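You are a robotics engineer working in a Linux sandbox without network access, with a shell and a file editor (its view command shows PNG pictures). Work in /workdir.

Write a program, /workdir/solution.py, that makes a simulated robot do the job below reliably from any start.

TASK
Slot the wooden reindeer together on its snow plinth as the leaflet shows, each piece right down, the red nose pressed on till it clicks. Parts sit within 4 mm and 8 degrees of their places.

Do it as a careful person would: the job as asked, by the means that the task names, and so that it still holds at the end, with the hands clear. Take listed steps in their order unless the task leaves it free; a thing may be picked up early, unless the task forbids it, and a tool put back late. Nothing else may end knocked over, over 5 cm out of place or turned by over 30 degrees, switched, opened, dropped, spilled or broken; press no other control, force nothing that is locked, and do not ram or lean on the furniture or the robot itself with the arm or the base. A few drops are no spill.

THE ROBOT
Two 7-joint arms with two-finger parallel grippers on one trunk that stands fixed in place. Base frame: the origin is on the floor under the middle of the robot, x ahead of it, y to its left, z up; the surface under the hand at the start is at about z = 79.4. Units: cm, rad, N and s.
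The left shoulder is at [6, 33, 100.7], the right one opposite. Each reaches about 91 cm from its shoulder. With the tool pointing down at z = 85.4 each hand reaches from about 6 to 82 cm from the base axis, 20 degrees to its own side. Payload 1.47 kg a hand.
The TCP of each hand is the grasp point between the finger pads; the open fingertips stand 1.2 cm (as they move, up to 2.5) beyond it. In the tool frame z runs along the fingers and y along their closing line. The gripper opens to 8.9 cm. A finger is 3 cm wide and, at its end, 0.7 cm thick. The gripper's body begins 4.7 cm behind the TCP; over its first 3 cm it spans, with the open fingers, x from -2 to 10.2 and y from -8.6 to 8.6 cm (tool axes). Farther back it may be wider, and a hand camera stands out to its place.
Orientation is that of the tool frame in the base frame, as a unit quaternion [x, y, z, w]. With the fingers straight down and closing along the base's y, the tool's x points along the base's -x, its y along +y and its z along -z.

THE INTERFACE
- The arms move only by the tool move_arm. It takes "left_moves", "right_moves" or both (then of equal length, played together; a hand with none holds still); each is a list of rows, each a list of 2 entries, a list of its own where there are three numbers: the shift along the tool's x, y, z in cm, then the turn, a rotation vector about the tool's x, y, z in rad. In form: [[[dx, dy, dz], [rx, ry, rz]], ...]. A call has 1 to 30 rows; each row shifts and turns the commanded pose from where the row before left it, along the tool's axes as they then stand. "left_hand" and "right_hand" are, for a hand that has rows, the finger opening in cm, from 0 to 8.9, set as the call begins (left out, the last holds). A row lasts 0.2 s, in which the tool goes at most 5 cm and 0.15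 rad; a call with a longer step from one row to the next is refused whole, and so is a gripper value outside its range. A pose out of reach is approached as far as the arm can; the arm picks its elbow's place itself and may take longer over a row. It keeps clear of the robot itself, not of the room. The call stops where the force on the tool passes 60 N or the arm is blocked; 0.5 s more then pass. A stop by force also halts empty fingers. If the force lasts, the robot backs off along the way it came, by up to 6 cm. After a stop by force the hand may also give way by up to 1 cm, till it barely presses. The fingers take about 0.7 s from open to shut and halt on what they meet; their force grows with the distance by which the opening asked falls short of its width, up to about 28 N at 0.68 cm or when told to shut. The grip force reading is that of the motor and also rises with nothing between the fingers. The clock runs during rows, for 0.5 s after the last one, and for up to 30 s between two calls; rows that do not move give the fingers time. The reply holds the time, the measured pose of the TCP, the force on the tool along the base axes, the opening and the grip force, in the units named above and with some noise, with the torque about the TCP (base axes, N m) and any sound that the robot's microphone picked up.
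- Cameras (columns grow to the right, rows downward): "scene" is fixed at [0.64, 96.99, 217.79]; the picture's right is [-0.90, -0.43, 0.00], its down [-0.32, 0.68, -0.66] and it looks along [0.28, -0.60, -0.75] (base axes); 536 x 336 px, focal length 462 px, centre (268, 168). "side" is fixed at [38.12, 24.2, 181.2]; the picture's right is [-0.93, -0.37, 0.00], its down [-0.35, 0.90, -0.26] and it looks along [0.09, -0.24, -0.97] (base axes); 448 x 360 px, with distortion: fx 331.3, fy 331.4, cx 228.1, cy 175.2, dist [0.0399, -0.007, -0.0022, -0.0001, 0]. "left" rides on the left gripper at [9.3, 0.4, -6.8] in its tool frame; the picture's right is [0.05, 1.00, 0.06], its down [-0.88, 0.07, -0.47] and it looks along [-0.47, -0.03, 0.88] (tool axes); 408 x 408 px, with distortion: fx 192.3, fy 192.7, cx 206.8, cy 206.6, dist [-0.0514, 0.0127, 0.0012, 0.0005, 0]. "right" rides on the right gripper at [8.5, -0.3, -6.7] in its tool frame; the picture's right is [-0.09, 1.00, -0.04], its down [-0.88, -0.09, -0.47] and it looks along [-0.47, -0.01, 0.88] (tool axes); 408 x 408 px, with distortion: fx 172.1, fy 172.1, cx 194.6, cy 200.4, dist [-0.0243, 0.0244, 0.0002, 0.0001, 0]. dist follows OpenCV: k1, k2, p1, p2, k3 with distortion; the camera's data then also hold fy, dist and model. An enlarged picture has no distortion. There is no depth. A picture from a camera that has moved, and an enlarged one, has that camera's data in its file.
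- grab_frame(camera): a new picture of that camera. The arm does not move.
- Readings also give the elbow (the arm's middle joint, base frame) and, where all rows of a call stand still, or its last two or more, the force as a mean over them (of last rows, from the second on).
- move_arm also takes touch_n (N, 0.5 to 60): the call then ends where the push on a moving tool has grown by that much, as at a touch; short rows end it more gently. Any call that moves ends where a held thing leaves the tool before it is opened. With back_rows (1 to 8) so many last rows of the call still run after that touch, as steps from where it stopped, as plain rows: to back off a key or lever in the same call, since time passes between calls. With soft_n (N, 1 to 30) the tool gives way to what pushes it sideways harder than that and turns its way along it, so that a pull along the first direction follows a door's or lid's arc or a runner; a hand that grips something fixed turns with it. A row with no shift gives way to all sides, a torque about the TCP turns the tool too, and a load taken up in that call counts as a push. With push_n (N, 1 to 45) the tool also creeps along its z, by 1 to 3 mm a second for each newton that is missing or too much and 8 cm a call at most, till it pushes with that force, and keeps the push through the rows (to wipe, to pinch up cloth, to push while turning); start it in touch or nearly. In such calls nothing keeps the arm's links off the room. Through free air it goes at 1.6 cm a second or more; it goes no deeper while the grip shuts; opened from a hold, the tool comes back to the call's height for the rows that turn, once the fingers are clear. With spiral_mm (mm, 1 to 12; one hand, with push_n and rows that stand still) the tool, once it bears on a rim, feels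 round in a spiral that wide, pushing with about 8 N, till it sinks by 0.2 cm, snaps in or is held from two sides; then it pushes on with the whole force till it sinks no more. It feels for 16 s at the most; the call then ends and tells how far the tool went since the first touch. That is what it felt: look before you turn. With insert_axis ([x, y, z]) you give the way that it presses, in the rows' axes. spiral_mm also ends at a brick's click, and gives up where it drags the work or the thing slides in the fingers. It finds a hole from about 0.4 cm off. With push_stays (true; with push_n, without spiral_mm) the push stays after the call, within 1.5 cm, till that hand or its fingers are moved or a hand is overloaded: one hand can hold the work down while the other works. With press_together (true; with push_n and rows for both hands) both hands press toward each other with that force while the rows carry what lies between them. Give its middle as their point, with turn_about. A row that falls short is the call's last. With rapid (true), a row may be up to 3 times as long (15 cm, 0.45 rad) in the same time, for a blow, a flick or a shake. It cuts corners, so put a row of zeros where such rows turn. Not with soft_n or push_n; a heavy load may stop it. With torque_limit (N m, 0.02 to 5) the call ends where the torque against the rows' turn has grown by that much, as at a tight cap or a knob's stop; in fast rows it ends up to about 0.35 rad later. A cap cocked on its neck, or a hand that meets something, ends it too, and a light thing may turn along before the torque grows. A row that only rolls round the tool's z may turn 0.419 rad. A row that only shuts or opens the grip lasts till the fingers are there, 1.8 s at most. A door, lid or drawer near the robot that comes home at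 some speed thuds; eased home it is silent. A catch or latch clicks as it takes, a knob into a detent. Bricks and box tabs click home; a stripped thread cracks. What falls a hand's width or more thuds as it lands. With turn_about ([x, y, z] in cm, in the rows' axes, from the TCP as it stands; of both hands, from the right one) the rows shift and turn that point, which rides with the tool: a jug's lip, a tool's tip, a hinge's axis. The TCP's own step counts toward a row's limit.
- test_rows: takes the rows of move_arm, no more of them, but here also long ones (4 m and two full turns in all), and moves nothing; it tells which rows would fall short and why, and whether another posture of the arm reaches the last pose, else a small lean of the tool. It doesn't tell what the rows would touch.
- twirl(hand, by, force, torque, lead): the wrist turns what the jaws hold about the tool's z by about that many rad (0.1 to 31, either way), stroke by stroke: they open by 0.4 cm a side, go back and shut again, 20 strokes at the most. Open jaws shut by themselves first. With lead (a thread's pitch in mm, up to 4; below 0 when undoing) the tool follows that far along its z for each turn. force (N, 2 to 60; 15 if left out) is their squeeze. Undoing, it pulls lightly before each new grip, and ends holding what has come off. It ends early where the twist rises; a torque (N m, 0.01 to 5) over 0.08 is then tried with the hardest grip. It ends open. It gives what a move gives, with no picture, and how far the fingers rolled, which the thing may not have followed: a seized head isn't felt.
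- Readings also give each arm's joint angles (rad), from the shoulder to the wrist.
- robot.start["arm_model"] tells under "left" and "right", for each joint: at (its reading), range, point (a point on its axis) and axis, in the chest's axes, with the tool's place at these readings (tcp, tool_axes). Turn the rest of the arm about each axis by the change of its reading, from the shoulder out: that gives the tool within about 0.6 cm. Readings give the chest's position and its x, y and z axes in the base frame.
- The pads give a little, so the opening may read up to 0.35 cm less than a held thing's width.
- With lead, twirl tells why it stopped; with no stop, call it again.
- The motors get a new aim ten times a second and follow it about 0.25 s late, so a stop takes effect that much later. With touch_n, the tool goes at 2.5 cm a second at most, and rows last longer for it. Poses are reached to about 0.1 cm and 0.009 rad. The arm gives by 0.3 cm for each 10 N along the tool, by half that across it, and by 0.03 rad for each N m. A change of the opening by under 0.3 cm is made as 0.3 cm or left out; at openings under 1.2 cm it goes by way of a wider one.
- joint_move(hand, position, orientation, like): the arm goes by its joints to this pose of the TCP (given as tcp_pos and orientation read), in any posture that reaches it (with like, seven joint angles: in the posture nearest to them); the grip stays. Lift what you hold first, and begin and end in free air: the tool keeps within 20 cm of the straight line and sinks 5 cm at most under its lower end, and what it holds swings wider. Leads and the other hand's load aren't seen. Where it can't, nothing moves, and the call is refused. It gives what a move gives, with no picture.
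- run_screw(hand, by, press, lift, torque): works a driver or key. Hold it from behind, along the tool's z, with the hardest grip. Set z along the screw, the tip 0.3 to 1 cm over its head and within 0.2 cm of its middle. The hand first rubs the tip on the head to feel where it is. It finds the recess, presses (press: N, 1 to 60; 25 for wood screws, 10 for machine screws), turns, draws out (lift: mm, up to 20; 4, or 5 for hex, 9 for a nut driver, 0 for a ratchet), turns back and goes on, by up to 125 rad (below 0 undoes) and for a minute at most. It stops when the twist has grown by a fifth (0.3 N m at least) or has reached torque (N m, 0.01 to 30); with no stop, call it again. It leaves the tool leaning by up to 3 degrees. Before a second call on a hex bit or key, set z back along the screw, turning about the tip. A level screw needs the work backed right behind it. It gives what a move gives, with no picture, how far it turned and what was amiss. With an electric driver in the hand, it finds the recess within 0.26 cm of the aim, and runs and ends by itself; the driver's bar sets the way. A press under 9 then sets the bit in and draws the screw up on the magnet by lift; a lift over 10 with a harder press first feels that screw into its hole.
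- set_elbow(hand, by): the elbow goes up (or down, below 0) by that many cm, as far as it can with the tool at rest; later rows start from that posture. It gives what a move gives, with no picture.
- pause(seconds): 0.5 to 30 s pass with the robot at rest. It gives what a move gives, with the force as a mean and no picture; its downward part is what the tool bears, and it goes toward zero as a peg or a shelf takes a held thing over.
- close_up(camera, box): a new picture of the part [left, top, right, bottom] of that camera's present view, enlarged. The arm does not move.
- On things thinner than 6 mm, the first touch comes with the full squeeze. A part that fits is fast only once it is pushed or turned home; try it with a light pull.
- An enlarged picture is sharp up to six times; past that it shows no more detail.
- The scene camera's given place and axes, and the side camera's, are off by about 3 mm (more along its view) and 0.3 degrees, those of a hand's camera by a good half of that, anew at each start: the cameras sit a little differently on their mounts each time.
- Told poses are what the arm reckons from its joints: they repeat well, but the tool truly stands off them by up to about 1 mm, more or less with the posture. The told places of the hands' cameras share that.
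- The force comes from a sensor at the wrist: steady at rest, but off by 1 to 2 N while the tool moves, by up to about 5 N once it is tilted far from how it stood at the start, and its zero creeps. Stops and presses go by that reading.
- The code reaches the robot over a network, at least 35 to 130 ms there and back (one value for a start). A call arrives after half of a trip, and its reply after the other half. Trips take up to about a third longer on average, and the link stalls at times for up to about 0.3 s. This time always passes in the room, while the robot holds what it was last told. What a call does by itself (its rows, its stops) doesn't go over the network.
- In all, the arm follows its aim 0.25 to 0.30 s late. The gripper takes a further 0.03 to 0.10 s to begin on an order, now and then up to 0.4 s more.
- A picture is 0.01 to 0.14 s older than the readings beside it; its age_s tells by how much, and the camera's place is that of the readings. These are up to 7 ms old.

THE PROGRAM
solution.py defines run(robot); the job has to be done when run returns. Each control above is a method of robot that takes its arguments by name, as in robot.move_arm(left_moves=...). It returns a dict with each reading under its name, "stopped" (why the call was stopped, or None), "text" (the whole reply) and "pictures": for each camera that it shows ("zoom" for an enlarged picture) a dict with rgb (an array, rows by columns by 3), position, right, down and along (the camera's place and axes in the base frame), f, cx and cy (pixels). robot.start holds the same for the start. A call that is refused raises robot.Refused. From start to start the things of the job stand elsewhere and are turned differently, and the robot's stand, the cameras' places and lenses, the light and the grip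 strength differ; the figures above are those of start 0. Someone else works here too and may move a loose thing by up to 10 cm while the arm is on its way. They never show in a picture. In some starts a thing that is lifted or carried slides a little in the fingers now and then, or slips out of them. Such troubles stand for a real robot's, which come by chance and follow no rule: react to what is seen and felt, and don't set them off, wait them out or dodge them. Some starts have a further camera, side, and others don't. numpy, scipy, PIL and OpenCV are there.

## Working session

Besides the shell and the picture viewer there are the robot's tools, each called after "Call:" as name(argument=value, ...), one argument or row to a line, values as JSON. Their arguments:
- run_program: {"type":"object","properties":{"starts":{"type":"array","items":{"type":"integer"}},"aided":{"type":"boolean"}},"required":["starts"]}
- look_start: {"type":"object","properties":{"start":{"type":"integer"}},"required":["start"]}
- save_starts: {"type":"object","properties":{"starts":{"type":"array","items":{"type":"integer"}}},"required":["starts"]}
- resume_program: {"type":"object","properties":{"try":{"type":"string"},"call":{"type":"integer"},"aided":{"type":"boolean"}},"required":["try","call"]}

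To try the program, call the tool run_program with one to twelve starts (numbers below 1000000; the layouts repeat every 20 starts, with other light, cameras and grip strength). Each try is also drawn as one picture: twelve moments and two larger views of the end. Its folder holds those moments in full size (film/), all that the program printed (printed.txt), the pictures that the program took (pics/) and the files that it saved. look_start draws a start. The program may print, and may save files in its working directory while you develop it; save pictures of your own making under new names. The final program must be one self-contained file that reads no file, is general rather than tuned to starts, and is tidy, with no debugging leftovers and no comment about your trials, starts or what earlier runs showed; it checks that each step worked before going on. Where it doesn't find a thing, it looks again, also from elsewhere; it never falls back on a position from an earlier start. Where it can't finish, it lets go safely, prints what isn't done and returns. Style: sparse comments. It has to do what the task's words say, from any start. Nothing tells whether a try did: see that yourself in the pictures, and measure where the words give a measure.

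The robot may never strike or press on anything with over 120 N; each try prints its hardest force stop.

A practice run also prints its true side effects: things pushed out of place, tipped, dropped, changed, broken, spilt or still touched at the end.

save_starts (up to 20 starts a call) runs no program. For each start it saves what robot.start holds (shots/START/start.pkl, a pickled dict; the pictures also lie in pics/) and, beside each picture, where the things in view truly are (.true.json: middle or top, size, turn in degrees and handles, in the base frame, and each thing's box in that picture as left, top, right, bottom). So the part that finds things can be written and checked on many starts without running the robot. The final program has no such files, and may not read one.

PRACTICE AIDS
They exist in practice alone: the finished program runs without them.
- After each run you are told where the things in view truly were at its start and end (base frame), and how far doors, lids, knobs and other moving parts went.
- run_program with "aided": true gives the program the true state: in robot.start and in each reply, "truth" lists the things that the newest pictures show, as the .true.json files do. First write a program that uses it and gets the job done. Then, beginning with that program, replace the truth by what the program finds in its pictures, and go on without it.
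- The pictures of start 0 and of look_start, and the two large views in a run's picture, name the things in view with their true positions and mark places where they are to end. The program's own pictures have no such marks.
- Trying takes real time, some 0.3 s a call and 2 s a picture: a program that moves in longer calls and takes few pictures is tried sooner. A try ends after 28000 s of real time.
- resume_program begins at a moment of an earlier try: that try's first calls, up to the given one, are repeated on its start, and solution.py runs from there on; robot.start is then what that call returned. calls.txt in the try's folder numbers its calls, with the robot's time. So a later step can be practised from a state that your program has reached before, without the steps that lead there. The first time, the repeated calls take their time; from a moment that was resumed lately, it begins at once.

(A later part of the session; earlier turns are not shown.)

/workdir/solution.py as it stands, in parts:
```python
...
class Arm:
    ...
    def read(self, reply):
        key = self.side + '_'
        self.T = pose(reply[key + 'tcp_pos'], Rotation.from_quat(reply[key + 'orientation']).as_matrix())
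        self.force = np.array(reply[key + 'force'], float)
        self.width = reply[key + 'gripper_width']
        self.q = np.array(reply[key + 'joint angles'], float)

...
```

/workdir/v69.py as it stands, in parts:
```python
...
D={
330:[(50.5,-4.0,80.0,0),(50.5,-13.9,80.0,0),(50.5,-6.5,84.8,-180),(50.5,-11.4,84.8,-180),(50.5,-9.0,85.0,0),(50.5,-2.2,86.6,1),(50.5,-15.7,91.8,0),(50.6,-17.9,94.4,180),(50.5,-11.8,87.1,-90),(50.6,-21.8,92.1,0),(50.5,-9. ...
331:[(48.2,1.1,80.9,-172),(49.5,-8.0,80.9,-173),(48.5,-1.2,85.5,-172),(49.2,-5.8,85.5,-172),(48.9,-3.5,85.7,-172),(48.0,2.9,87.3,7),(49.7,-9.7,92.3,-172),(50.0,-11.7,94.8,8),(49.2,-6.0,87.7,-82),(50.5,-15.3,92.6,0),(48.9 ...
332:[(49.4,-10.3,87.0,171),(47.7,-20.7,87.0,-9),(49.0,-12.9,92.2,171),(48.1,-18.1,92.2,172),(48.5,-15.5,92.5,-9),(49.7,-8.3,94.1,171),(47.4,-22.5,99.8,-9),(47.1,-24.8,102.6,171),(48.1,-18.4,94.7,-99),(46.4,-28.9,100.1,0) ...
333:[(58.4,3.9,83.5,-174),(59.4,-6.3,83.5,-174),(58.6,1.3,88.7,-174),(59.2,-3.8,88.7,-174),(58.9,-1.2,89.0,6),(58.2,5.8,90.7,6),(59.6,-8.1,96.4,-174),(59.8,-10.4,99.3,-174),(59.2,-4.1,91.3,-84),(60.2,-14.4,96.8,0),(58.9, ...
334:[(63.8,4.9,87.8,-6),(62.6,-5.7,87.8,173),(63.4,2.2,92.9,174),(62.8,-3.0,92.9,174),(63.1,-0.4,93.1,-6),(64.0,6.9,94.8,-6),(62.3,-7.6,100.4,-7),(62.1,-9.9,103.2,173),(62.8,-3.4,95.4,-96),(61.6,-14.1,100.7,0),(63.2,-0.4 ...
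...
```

View /workdir/runs/069_start339/film.png

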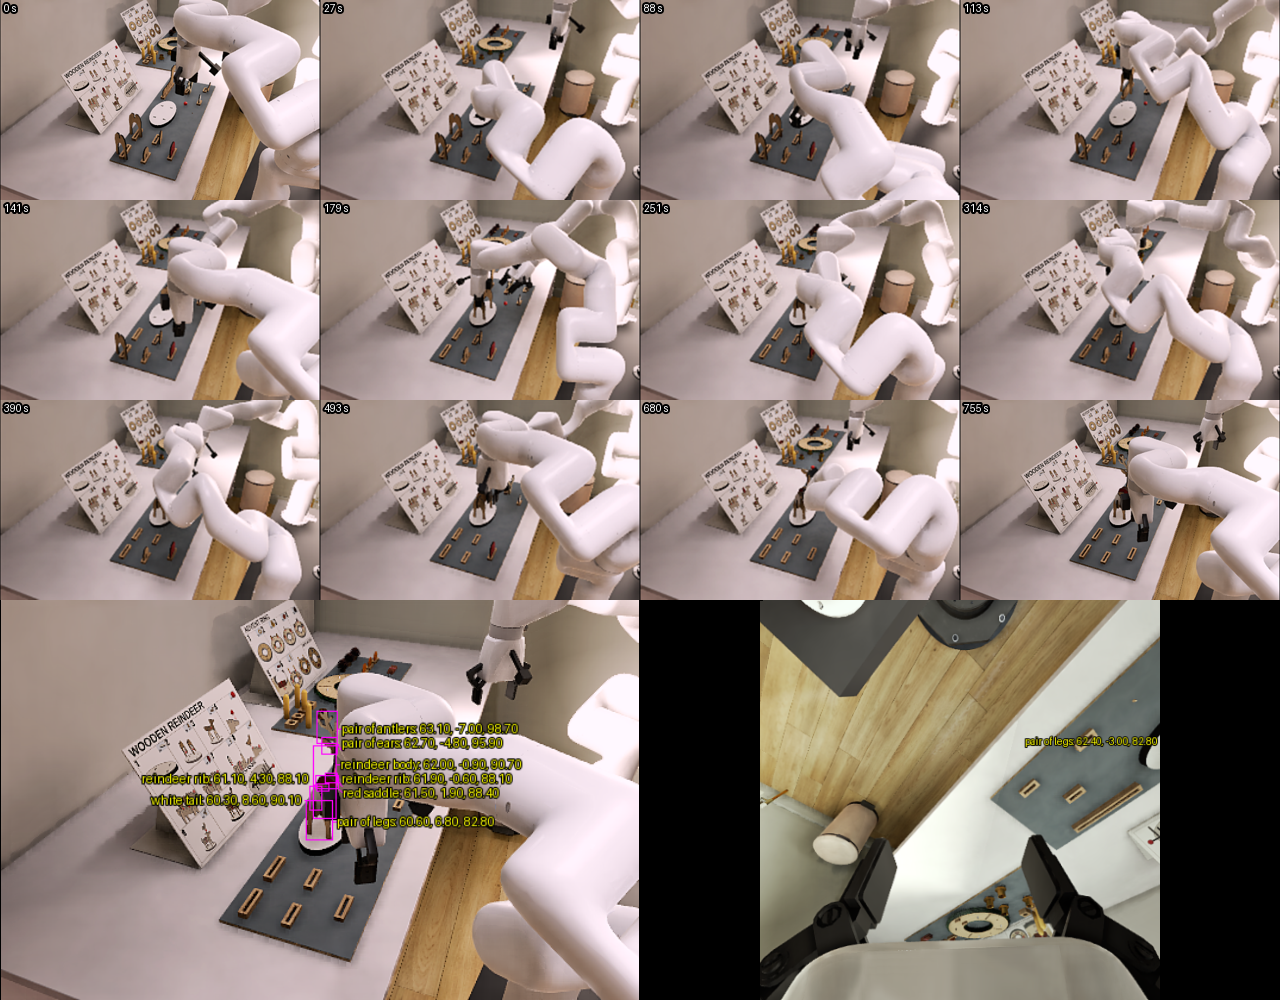

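View /workdir/runs/069_start337/film.png

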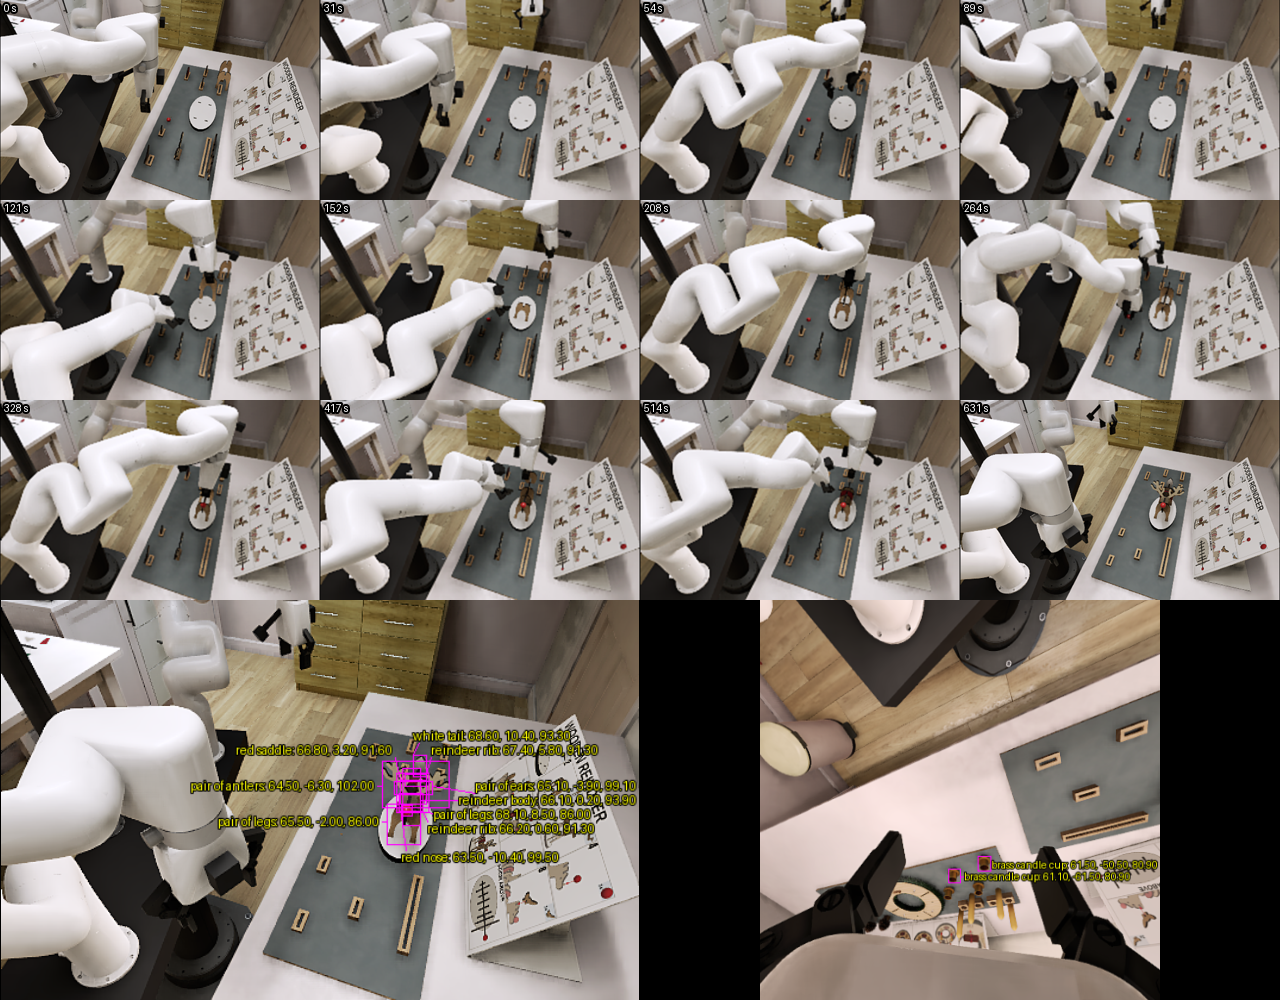

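Call:
run_program(
  starts=[340,341,342,343,344,345,346,347,348,349],
)

```text
start 340: the program ran to its end; ended at 672 s after 433 calls; force stops 0; side effects: none; picture: runs/070_start340/film.png
truly, at the start (base frame, cm): pair of legs middle [70.1, 26.9, 86.0], turned 29.0 degrees; pair of legs middle [68.8, 15.9, 86.0], turned 82.0 degrees; reindeer rib middle [58.4, 29.7, 83.1], turned -115.0 degrees; reindeer rib middle [58.9, 17.3, 83.1], turned 82.0 degrees; red saddle middle [49.9, 24.9, 83.4], turned 82.0 degrees; white tail middle [44.3, -18.8, 83.0], turned 92.0 degrees; pair of ears middle [40.6, -33.3, 82.0], turned 82.0 degrees; pair of antlers middle [51.4, -28.4, 85.0], turned 81.0 degrees; reindeer body middle [62.2, -30.3, 86.0], turned -98.0 degrees; red nose middle [43.0, -12.9, 81.1], turned -136.0 degrees; reindeer board middle [55.4, -3.5, 80.5], turned -98.0 degrees; snow plinth middle [60.3, -3.1, 81.1], turned -98.0 degrees
truly, at the end (base frame, cm): pair of legs middle [61.1, 2.3, 86.6], turned -8.0 degrees; pair of legs middle [59.6, -8.6, 86.6], turned -8.0 degrees; reindeer rib middle [60.7, -0.5, 91.7], turned 172.0 degrees; reindeer rib middle [60.0, -5.9, 91.7], turned 174.0 degrees; red saddle middle [60.3, -3.2, 92.0], turned 173.0 degrees; white tail middle [61.3, 4.3, 93.7], turned 172.0 degrees; pair of ears middle [59.3, -10.6, 99.3], turned -7.0 degrees; pair of antlers middle [59.0, -13.0, 102.1], turned -8.0 degrees; reindeer body middle [59.9, -6.2, 94.2], turned -98.0 degrees; red nose middle [58.5, -17.3, 99.6], turned -137.0 degrees; brass candle cup middle [61.3, -52.3, 81.8], turned -105.0 degrees
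The reindeer is built.

start 341: the program ran to its end; ended at 627 s after 423 calls; force stops 0; side effects: none; picture: runs/070_start341/film.png
truly, at the start (base frame, cm): pair of legs middle [68.8, 27.5, 78.1], turned 6.0 degrees; pair of legs middle [65.3, 14.4, 78.1], turned 20.0 degrees; reindeer rib middle [57.5, 29.1, 75.3], turned 68.0 degrees; reindeer rib middle [56.3, 16.7, 75.3], turned 76.0 degrees; red saddle middle [48.8, 24.6, 75.6], turned 76.0 degrees; white tail middle [37.8, -14.8, 75.2], turned 76.0 degrees; pair of ears middle [36.3, -27.3, 74.3], turned 82.0 degrees; pair of antlers middle [46.8, -24.3, 77.1], turned 77.0 degrees; reindeer body middle [54.7, -27.4, 78.1], turned -104.0 degrees; red nose middle [41.3, -4.1, 73.5], turned -19.0 degrees; snow plinth middle [55.6, -2.2, 73.5], turned -104.0 degrees; reindeer board middle [51.1, -2.1, 72.9], turned -104.0 degrees; reindeer leaflet middle [82.1, -14.4, 84.7], turned -121.0 degrees
truly, at the end (base frame, cm): pair of legs middle [57.3, 1.3, 78.7], turned -17.0 degrees; pair of legs middle [54.4, -8.4, 78.7], turned -17.0 degrees; reindeer rib middle [56.5, -1.2, 83.5], turned -17.0 degrees; reindeer rib middle [55.1, -6.0, 83.5], turned 163.0 degrees; red saddle middle [55.8, -3.6, 83.8], turned -17.0 degrees; white tail middle [57.8, 3.1, 85.4], turned 163.0 degrees; pair of ears middle [53.9, -10.2, 90.7], turned 163.0 degrees; pair of antlers middle [53.2, -12.4, 93.3], turned 163.0 degrees; reindeer body middle [55.0, -6.3, 85.9], turned -107.0 degrees; red nose middle [52.1, -16.2, 91.0], turned -21.0 degrees; brass candle cup middle [55.6, -53.4, 74.2], turned -157.0 degrees; brass candle cup middle [59.3, -61.8, 74.2], turned -91.0 degrees; beeswax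 candle middle [66.6, -59.5, 77.1], turned -157.0 degrees; brass candle cup middle [48.9, -70.4, 74.2], turned -131.0 degrees
The reindeer is built.

start 342: the program ran to its end; ended at 1079 s after 682 calls; force stops 0; side effects: none; picture: runs/070_start342/film.png
truly, at the start (base frame, cm): pair of legs middle [72.4, 18.8, 74.2], turned 69.0 degrees; pair of legs middle [68.0, 9.9, 74.2], turned 154.0 degrees; reindeer rib middle [62.4, 22.6, 71.5], turned 75.0 degrees; reindeer rib middle [59.7, 12.1, 71.5], turned 75.0 degrees; red saddle middle [54.1, 19.0, 71.8], turned 80.0 degrees; white tail middle [42.2, -17.1, 71.4], turned 75.0 degrees; pair of ears middle [36.3, -29.3, 70.5], turned 75.0 degrees; pair of antlers middle [50.4, -26.0, 73.2], turned 77.0 degrees; reindeer body middle [57.8, -29.0, 74.2], turned -105.0 degrees; red nose middle [40.9, -7.3, 69.7], turned -27.0 degrees; snow plinth middle [58.8, -5.5, 69.7], turned -105.0 degrees; reindeer board middle [54.6, -5.3, 69.1], turned -105.0 degrees; reindeer leaflet middle [82.5, -3.1, 80.5], turned -104.0 degrees; brass candle cup middle [57.5, -53.4, 70.3], turned -126.0 degrees; brass candle cup middle [64.3, -55.7, 70.3], turned -95.0 degrees; beeswax candle middle [69.7, -58.7, 72.9], turned -56.0 degrees
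truly, at the end (base frame, cm): pair of legs middle [60.0, -1.0, 74.8], turned -14.0 degrees; pair of legs middle [57.7, -10.1, 74.8], turned 166.0 degrees; reindeer rib middle [59.4, -3.3, 79.4], turned 166.0 degrees; reindeer rib middle [58.3, -7.9, 79.4], turned -14.0 degrees; red saddle middle [58.9, -5.6, 79.7], turned 166.0 degrees; white tail middle [60.4, 0.8, 81.3], turned -14.0 degrees; pair of ears middle [57.3, -11.8, 86.4], turned 166.0 degrees; pair of antlers middle [56.8, -13.8, 89.0], turned 166.0 degrees; reindeer body middle [58.2, -8.1, 81.8], turned -104.0 degrees; red nose middle [55.9, -17.4, 86.7], turned -126.0 degrees; brass candle cup middle [57.5, -53.4, 70.3], turned -126.0 degrees; brass candle cup middle [53.4, -62.9, 70.3], turned -75.0 degrees; brass candle cup middle [64.3, -55.7, 70.3], turned -95.0 degrees
Trying again: the nose and the seat could not both be seen.
Trying again: the ears slipped out of the fingers.
Trying again: the ears slipped out of the fingers.
The reindeer is built.

start 343: the program ran to its end; ended at 700 s after 442 calls; force stops 0; side effects: none; picture: runs/070_start343/film.png
truly, at the start (base frame, cm): pair of legs middle [64.3, 23.5, 78.8], turned 93.0 degrees; pair of legs middle [64.6, 15.8, 78.8], turned 157.0 degrees; reindeer rib middle [55.6, 26.7, 76.1], turned 95.0 degrees; reindeer rib middle [54.2, 17.4, 76.1], turned 89.0 degrees; red saddle middle [47.9, 21.8, 76.4], turned 83.0 degrees; white tail middle [42.0, -17.5, 76.0], turned 83.0 degrees; pair of ears middle [41.9, -29.8, 75.1], turned 77.0 degrees; pair of antlers middle [49.9, -26.1, 77.9], turned 83.0 degrees; reindeer body middle [59.7, -27.7, 78.8], turned -97.0 degrees; red nose middle [36.8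, -12.6, 73.5], turned 140.0 degrees; reindeer board middle [53.2, -3.7, 73.7], turned -97.0 degrees; snow plinth middle [57.6, -3.3, 74.3], turned -97.0 degrees
truly, at the end (base frame, cm): pair of legs middle [58.3, 1.6, 79.4], turned 173.0 degrees; pair of legs middle [57.1, -8.2, 79.4], turned 173.0 degrees; reindeer rib middle [58.0, -0.9, 84.1], turned 173.0 degrees; reindeer rib middle [57.4, -5.8, 84.1], turned 173.0 degrees; red saddle middle [57.7, -3.3, 84.4], turned -7.0 degrees; white tail middle [58.5, 3.4, 85.9], turned 173.0 degrees; pair of ears middle [56.9, -10.0, 91.1], turned -7.0 degrees; pair of antlers middle [56.6, -12.1, 93.7], turned -7.0 degrees; reindeer body middle [57.4, -6.1, 86.5], turned -97.0 degrees; red nose middle [56.2, -16.0, 91.4], turned -129.0 degrees; brass candle cup middle [61.1, -59.2, 75.1], turned -83.0 degrees
The reindeer is built.

start 344: the program ran to its end; ended at 631 s after 420 calls; force stops 0; side effects: none; picture: runs/070_start344/film.png
truly, at the start (base frame, cm): pair of legs middle [56.8, 28.6, 83.3], turned 136.0 degrees; pair of legs middle [55.8, 18.9, 83.3], turned 129.0 degrees; reindeer rib middle [45.7, 30.4, 80.5], turned 97.0 degrees; reindeer rib middle [44.9, 20.2, 80.5], turned 68.0 degrees; red saddle middle [38.4, 26.0, 80.8], turned 85.0 degrees; white tail middle [34.2, -13.3, 80.4], turned 85.0 degrees; pair of ears middle [33.1, -26.4, 79.4], turned 85.0 degrees; pair of antlers middle [42.5, -21.6, 82.3], turned 85.0 degrees; reindeer body middle [50.1, -23.6, 83.3], turned -93.0 degrees; red nose middle [37.7, -13.4, 78.6], turned -32.0 degrees; snow plinth middle [49.1, 1.5, 78.6], turned -95.0 degrees; reindeer board middle [44.8, 0.9, 78.0], turned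 -95.0 degrees; reindeer leaflet middle [76.7, -7.3, 89.7], turned -105.0 degrees
truly, at the end (base frame, cm): pair of legs middle [49.5, 6.4, 83.9], turned 175.0 degrees; pair of legs middle [48.8, -3.4, 83.9], turned 175.0 degrees; reindeer rib middle [49.3, 3.9, 88.8], turned 175.0 degrees; reindeer rib middle [49.0, -1.0, 88.8], turned -4.0 degrees; red saddle middle [49.1, 1.5, 89.1], turned -4.0 degrees; white tail middle [49.7, 8.2, 90.7], turned -5.0 degrees; pair of ears middle [48.6, -5.2, 96.1], turned -5.0 degrees; pair of antlers middle [48.5, -7.4, 98.8], turned -4.0 degrees; reindeer body middle [48.9, -1.3, 91.2], turned -94.0 degrees; red nose middle [48.2, -11.2, 96.4], turned 43.0 degrees; brass candle cup middle [57.5, -47.7, 79.4], turned -61.0 degrees; brass candle cup middle [57.1, -54.6, 79.4], turned -51.0 degrees; brass candle cup middle [66.2, -50.6, 79.4], turned -55.0 degrees; brass candle cup middle [61.3, -59.5, 79.4], turned -77.0 degrees; beeswax candle middle [66.6, -56.9, 82.0], turned -83.0 degrees
The reindeer is built.

start 345: the program ran to its end; ended at 617 s after 415 calls; force stops 0; side effects: none; picture: runs/070_start345/film.png
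truly, at the start (base frame, cm): pair of legs middle [54.5, 25.0, 88.5], turned -98.0 degrees; pair of legs middle [52.8, 12.6, 88.5], turned 132.0 degrees; reindeer rib middle [43.8, 26.8, 85.5], turned 81.0 degrees; reindeer rib middle [41.7, 15.9, 85.5], turned 81.0 degrees; red saddle middle [35.6, 22.0, 85.8], turned 81.0 degrees; white tail middle [28.7, -17.8, 85.4], turned 81.0 degrees; pair of ears middle [26.7, -31.1, 84.4], turned 81.0 degrees; pair of antlers middle [38.6, -25.3, 87.4], turned 98.0 degrees; reindeer body middle [46.5, -28.6, 88.4], turned -99.0 degrees; red nose middle [25.3, -12.8, 83.5], turned -179.0 degrees; snow plinth middle [44.9, -3.7, 83.5], turned -99.0 degrees; reindeer board middle [40.4, -4.0, 82.8], turned -99.0 degrees; reindeer leaflet middle [69.4, -4.4, 95.3], turned -90.0 degrees
truly, at the end (base frame, cm): pair of legs middle [45.7, 1.3, 89.1], turned -8.0 degrees; pair of legs middle [44.2, -8.6, 89.1], turned 172.0 degrees; reindeer rib middle [45.3, -1.2, 94.3], turned -8.0 degrees; reindeer rib middle [44.6, -6.2, 94.3], turned -8.0 degrees; red saddle middle [44.9, -3.7, 94.6], turned 172.0 degrees; white tail middle [46.0, 3.2, 96.2], turned 172.0 degrees; pair of ears middle [43.9, -10.4, 101.9], turned 171.0 degrees; pair of antlers middle [43.6, -12.6, 104.8], turned 171.0 degrees; reindeer body middle [44.5, -6.5, 96.8], turned -99.0 degrees; red nose middle [43.0, -16.5, 102.3], turned -178.0 degrees; brass candle cup middle [50.4, -60.4, 84.2], turned -140.0 degrees; brass candle cup middle [56.7, -59.8, 84.2], turned -128.0 degrees; reindeer board middle [40.4, -4.0, 82.8], turned -99.0 degrees; snow plinth middle [44.9, -3.7, 83.5], turned -98.0 degrees; beeswax candle middle [64.1, -58.5, 86.9],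 turned -99.0 degrees
The reindeer is built.

start 346: the program ran to its end; ended at 720 s after 462 calls; force stops 0; side effects: none; picture: runs/070_start346/film.png
truly, at the start (base frame, cm): pair of legs middle [71.6, 18.0, 71.6], turned -17.0 degrees; pair of legs middle [66.9, 10.4, 71.6], turned 175.0 degrees; reindeer rib middle [65.3, 23.7, 68.8], turned 55.0 degrees; reindeer rib middle [59.0, 14.8, 68.8], turned 55.0 degrees; red saddle middle [55.1, 24.2, 69.1], turned 55.0 degrees; white tail middle [30.3, -7.0, 68.7], turned 62.0 degrees; pair of ears middle [26.7, -17.1, 67.7], turned 66.0 degrees; pair of antlers middle [35.2, -17.6, 70.6], turned 55.0 degrees; reindeer body middle [44.4, -24.0, 71.5], turned -124.0 degrees; red nose middle [31.2, -1.4, 66.9], turned 3.0 degrees; reindeer leaflet middle [65.4, -20.4, 77.6], turned -124.0 degrees; snow plinth middle [52.0, -1.5, 66.9], turned -125.0 degrees; reindeer board middle [48.1, 0.1, 66.3], turned -125.0 degrees
truly, at the end (base frame, cm): pair of legs middle [55.0, 2.1, 72.1], turned -35.0 degrees; pair of legs middle [49.6, -5.7, 72.1], turned 145.0 degrees; reindeer rib middle [53.6, 0.2, 76.9], turned 145.0 degrees; reindeer rib middle [50.9, -3.8, 76.9], turned -35.0 degrees; red saddle middle [52.3, -1.8, 77.2], turned -35.0 degrees; white tail middle [56.0, 3.6, 78.8], turned 145.0 degrees; pair of ears middle [48.6, -7.1, 84.0], turned 145.0 degrees; pair of antlers middle [47.4, -8.9, 86.7], turned -35.0 degrees; reindeer body middle [50.8, -4.0, 79.3], turned -125.0 degrees; red nose middle [45.3, -11.9, 84.3], turned 3.0 degrees; beeswax candle middle [44.0, -50.5, 70.2], turned -172.0 degrees; brass candle cup middle [37.1, -49.7, 67.7], turned -179.0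 degrees; brass candle cup middle [38.2, -56.2, 67.7], turned -128.0 degrees; beeswax candle middle [44.4, -60.2, 70.2], turned -95.0 degrees; beeswax candle middle [49.6, -59.1, 70.2], turned -141.0 degrees; brass candle cup middle [22.9, -57.4, 67.7], turned -105.0 degrees
The reindeer is built.

start 347: the program ran to its end; ended at 645 s after 414 calls; force stops 0; side effects: none; picture: runs/070_start347/film.png
truly, at the start (base frame, cm): pair of legs middle [62.1, 24.4, 74.0], turned -154.0 degrees; pair of legs middle [60.5, 14.5, 74.0], turned 1.0 degrees; reindeer rib middle [53.7, 27.4, 71.2], turned 80.0 degrees; reindeer rib middle [51.6, 16.1, 71.2], turned 80.0 degrees; red saddle middle [41.9, 24.3, 71.4], turned 65.0 degrees; white tail middle [37.2, -13.6, 71.1], turned 100.0 degrees; pair of ears middle [30.9, -29.6, 70.1], turned 92.0 degrees; pair of antlers middle [43.1, -25.0, 73.0], turned 80.0 degrees; reindeer body middle [50.5, -26.4, 74.0], turned -102.0 degrees; red nose middle [34.9, -10.7, 69.2], turned -165.0 degrees; snow plinth middle [52.1, -2.4, 69.2], turned -100.0 degrees; reindeer board middle [47.7, -2.5, 68.6], turned -100.0 degrees
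truly, at the end (base frame, cm): pair of legs middle [53.0, 2.4, 74.6], turned 169.0 degrees; pair of legs middle [51.2, -7.3, 74.6], turned -11.0 degrees; reindeer rib middle [52.5, -0.1, 79.5], turned 170.0 degrees; reindeer rib middle [51.7, -4.9, 79.5], turned 170.0 degrees; red saddle middle [52.1, -2.5, 79.8], turned -10.0 degrees; white tail middle [53.3, 4.3, 81.4], turned 170.0 degrees; pair of ears middle [50.9, -9.1, 86.9], turned 170.0 degrees; pair of antlers middle [50.5, -11.3, 89.6], turned -10.0 degrees; reindeer body middle [51.6, -5.2, 82.0], turned -100.0 degrees; red nose middle [49.8, -15.1, 87.2], turned 165.0 degrees; brass candle cup middle [49.2, -55.0, 69.8], turned -87.0 degrees; brass candle cup middle [54.9, -61.2, 69.8], turned -122.0 degrees; brass candle cup middle [60.4, -57.2, 69.8], turned -127.0 degrees; reindeer board middle [47.7, -2.5, 68.6], turned -100.0 degrees
The reindeer is built.

start 348: the program ran to its end; ended at 710 s after 486 calls; force stops 0; side effects: none; picture: runs/070_start348/film.png
truly, at the start (base frame, cm): pair of legs middle [67.0, 29.2, 90.4], turned -158.0 degrees; pair of legs middle [66.4, 15.2, 90.4], turned -36.0 degrees; reindeer rib middle [54.3, 27.9, 87.4], turned 95.0 degrees; reindeer rib middle [56.8, 15.2, 87.4], turned 90.0 degrees; red saddle middle [47.2, 21.4, 87.7], turned 90.0 degrees; white tail middle [45.9, -21.1, 87.3], turned 90.0 degrees; pair of ears middle [43.9, -37.0, 86.2], turned 90.0 degrees; pair of antlers middle [55.4, -29.3, 89.3], turned 90.0 degrees; reindeer body middle [66.0, -29.8, 90.4], turned -90.0 degrees; red nose middle [43.0, -7.0, 85.3], turned 129.0 degrees; reindeer board middle [56.1, -5.0, 84.7], turned -90.0 degrees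; snow plinth middle [60.7, -4.0, 85.3], turned -90.0 degrees
truly, at the end (base frame, cm): pair of legs middle [60.8, 1.2, 91.0], turned 179.0 degrees; pair of legs middle [60.7, -9.3, 91.0], turned -1.0 degrees; reindeer rib middle [60.8, -1.4, 96.4], turned 179.0 degrees; reindeer rib middle [60.8, -6.7, 96.4], turned 179.0 degrees; red saddle middle [60.8, -4.1, 96.7], turned -1.0 degrees; white tail middle [60.8, 3.2, 98.4], turned 179.0 degrees; pair of ears middle [60.7, -11.2, 104.2], turned -1.0 degrees; pair of antlers middle [60.7, -13.5, 107.1], turned -1.0 degrees; reindeer body middle [60.7, -7.0, 99.0], turned -91.0 degrees; red nose middle [60.6, -17.7, 104.6], turned 129.0 degrees
Trying again: the nose had been moved.
The reindeer is built.

start 349: the program ran to its end; ended at 633 s after 421 calls; force stops 0; side effects: none; picture: runs/070_start349/film.png
truly, at the start (base frame, cm): pair of legs middle [61.2, 32.5, 85.7], turned 105.0 degrees; pair of legs middle [65.3, 23.5, 85.7], turned -15.0 degrees; reindeer rib middle [51.3, 30.8, 82.7], turned 95.0 degrees; reindeer rib middle [56.4, 19.3, 82.7], turned 104.0 degrees; red saddle middle [46.7, 22.7, 83.0], turned 103.0 degrees; white tail middle [54.6, -20.4, 82.6], turned 104.0 degrees; pair of ears middle [59.4, -33.3, 81.6], turned 110.0 degrees; pair of antlers middle [66.4, -26.3, 84.6], turned 102.0 degrees; reindeer body middle [77.3, -24.0, 85.7], turned -76.0 degrees; red nose middle [53.3, -14.5, 80.7], turned -75.0 degrees; reindeer board middle [60.9, -1.4, 80.0], turned -76.0 degrees; snow plinth middle [65.3, 0.7, 80.7], turned -76.0 degrees
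truly, at the end (base frame, cm): pair of legs middle [64.1, 6.1, 86.3], turned -166.0 degrees; pair of legs middle [66.7, -4.7, 86.3], turned 14.0 degrees; reindeer rib middle [64.8, 3.3, 91.6], turned 14.0 degrees; reindeer rib middle [66.1, -2.0, 91.6], turned -166.0 degrees; red saddle middle [65.4, 0.7, 91.9], turned 14.0 degrees; white tail middle [63.6, 8.1, 93.6], turned 14.0 degrees; pair of ears middle [67.2, -6.6, 99.3], turned -166.0 degrees; pair of antlers middle [67.8, -9.0, 102.1], turned -166.0 degrees; reindeer body middle [66.2, -2.3, 94.1], turned -76.0 degrees; red nose middle [68.9, -13.2, 99.6], turned 13.0 degrees
The reindeer is built.
```

```bash
cd /workdir && python3 - <<'E'
s=open('v69.py').read()
add='''
D.update({
340:[(61.1,2.3,86.6,-8),(59.6,-8.6,86.6,-8),(60.7,-0.5,91.7,172),(60.0,-5.9,91.7,174),(60.3,-3.2,92.0,173),(61.3,4.3,93.7,172),(59.3,-10.6,99.3,-7),(59.0,-13.0,102.1,-8),(59.9,-6.2,94.2,-98),(58.5,-17.3,99.6,0),(60.35,-3.15,81.1,-98)],
341:[(57.3,1.3,78.7,-17),(54.4,-8.4,78.7,-17),(56.5,-1.2,83.5,-17),(55.1,-6.0,83.5,163),(55.8,-3.6,83.8,-17),(57.8,3.1,85.4,163),(53.9,-10.2,90.7,163),(53.2,-12.4,93.3,163),(55.0,-6.3,85.9,-107),(52.1,-16.2,91.0,0),(55.85,-3.55,73.5,-107)],
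342:[(60.0,-1.0,74.8,-14),(57.7,-10.1,74.8,166),(59.4,-3.3,79.4,166),(58.3,-7.9,79.4,-14),(58.9,-5.6,79.7,166),(60.4,0.8,81.3,-14),(57.3,-11.8,86.4,166),(56.8,-13.8,89.0,166),(58.2,-8.1,81.8,-104),(55.9,-17.4,86.7,0),(58.85,-5.55,69.7,-104)],
343:[(58.3,1.6,79.4,173),(57.1,-8.2,79.4,173),(58.0,-0.9,84.1,173),(57.4,-5.8,84.1,173),(57.7,-3.3,84.4,-7),(58.5,3.4,85.9,173),(56.9,-10.0,91.1,-7),(56.6,-12.1,93.7,-7),(57.4,-6.1,86.5,-97),(56.2,-16.0,91.4,0),(57.7,-3.3,74.3,-97)],
344:[(49.5,6.4,83.9,175),(48.8,-3.4,83.9,175),(49.3,3.9,88.8,175),(49.0,-1.0,88.8,-4),(49.1,1.5,89.1,-4),(49.7,8.2,90.7,-5),(48.6,-5.2,96.1,-5),(48.5,-7.4,98.8,-4),(48.9,-1.3,91.2,-94),(48.2,-11.2,96.4,0),(49.15,1.5,78.6,-94.5)],
345:[(45.7,1.3,89.1,-8),(44.2,-8.6,89.1,172),(45.3,-1.2,94.3,-8),(44.6,-6.2,94.3,-8),(44.9,-3.7,94.6,172),(46.0,3.2,96.2,172),(43.9,-10.4,101.9,171),(43.6,-12.6,104.8,171),(44.5,-6.5,96.8,-99),(43.0,-16.5,102.3,0),(44.9,-3.7,83.5,-98)],
346:[(55.0,2.1,72.1,-35),(49.6,-5.7,72.1,145),(53.6,0.2,76.9,145),(50.9,-3.8,76.9,-35),(52.3,-1.8,77.2,-35),(56.0,3.6,78.8,145),(48.6,-7.1,84.0,145),(47.4,-8.9,86.7,-35),(50.8,-4.0,79.3,-125),(45.3,-11.9,84.3,0),(52.3,-1.8,66.9,-125)],
347:[(53.0,2.4,74.6,169),(51.2,-7.3,74.6,-11),(52.5,-0.1,79.5,170),(51.7,-4.9,79.5,170),(52.1,-2.5,79.8,-10),(53.3,4.3,81.4,170),(50.9,-9.1,86.9,170),(50.5,-11.3,89.6,-10),(51.6,-5.2,82.0,-100),(49.8,-15.1,87.2,0),(52.1,-2.45,69.2,-100)],
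348:[(60.8,1.2,91.0,179),(60.7,-9.3,91.0,-1),(60.8,-1.4,96.4,179),(60.8,-6.7,96.4,179),(60.8,-4.1,96.7,-1),(60.8,3.2,98.4,179),(60.7,-11.2,104.2,-1),(60.7,-13.5,107.1,-1),(60.7,-7.0,99.0,-91),(60.6,-17.7,104.6,0),(60.75,-4.05,85.3,-91)],
349:[(64.1,6.1,86.3,-166),(66.7,-4.7,86.3,14),(64.8,3.3,91.6,14),(66.1,-2.0,91.6,-166),(65.4,0.7,91.9,14),(63.6,8.1,93.6,14),(67.2,-6.6,99.3,-166),(67.8,-9.0,102.1,-166),(66.2,-2.3,94.1,-76),(68.9,-13.2,99.6,0),(65.4,0.7,80.7,-76)]})
L={}'''
exec(s.replace('L={}',add))
E
cmp solution.py final_v5.py && echo same; sed -n 1,12p runs/070_start341/calls.txt | cut -c1-200; ls runs/070_start341/pics | wc -l;  ls runs/070_start341/pics | grep -E "scene|side" | grep png | tr '\n' ' '
```

```text
330 along 0.10 aside 0.10 height 0.05 turn 1
331 along 0.07 aside 0.15 height 0.06 turn 1
332 along 0.11 aside 0.09 height 0.04 turn 1
333 along 0.13 aside 0.10 height 0.04 turn 0
334 along 0.07 aside 0.12 height 0.07 turn 1
335 along 0.09 aside 0.11 height 0.05 turn 0
336 along 0.04 aside 0.14 height 0.05 turn 1
337 along 0.13 aside 0.11 height 0.06 turn 1
338 along 0.10 aside 0.14 height 0.04 turn 0
339 along 0.22 aside 0.12 height 0.06 turn 1
340 along 0.04 aside 0.14 height 0.04 turn 2
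341 along 0.05 aside 0.11 height 0.04 turn 0
342 along 0.06 aside 0.06 height 0.06 turn 0
343 along 0.04 aside 0.06 height 0.05 turn 0
344 along 0.04 aside 0.05 height 0.04 turn 0
345 along 0.12 aside 0.13 height 0.06 turn 1
346 along 0.06 aside 0.08 height 0.05 turn 0
347 along 0.04 aside 0.07 height 0.04 turn 1
348 along 0.08 aside 0.11 height 0.04 turn 0
349 along 0.04 aside 0.05 height 0.04 turn 0
same
1 5.0 s joint_move
2 9.4 s joint_move
3 9.4 s test_rows
4 12.3 s move_arm
5 12.3 s close_up
6 12.4 s test_rows
7 15.8 s move_arm
8 15.8 s close_up
9 16.8 s move_arm
10 21.8 s joint_move
11 23.2 s move_arm
12 23.2 s close_up
256
000_scene.png 000_side.png 
```

View /workdir/runs/070_start341/film.png

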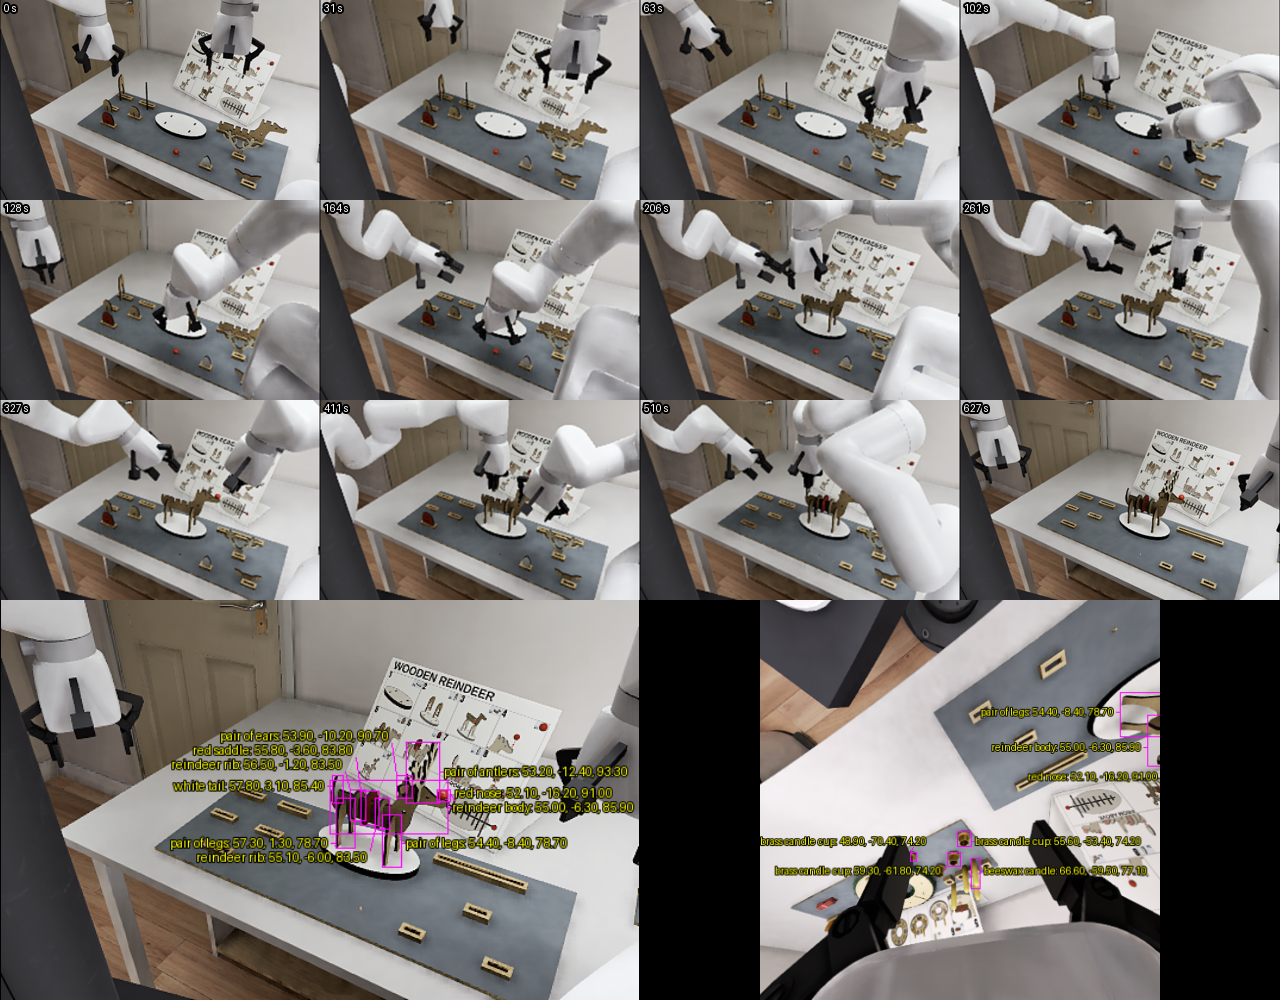

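View /workdir/runs/070_start342/film.png

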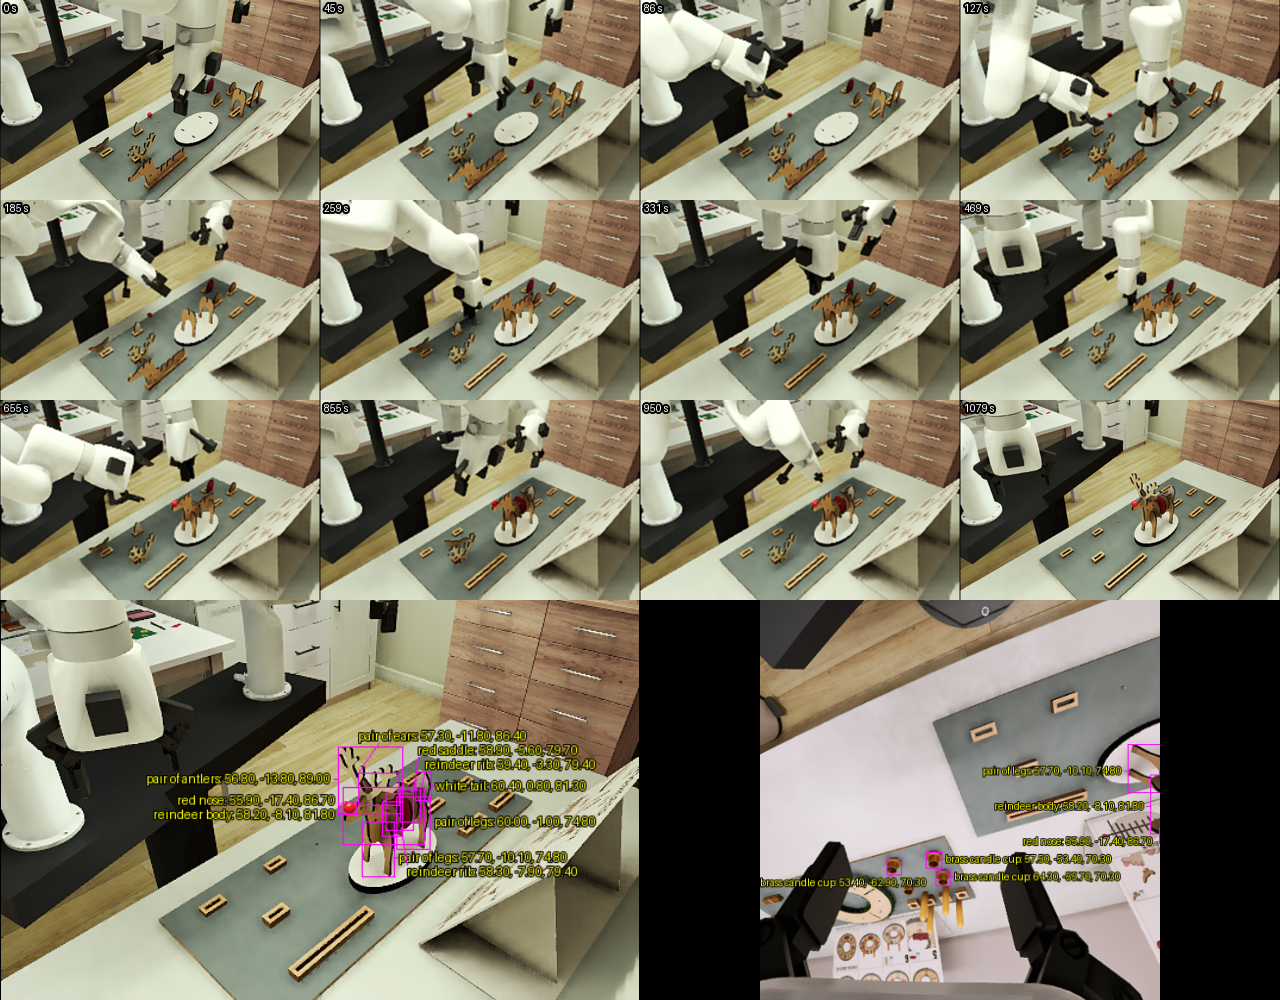

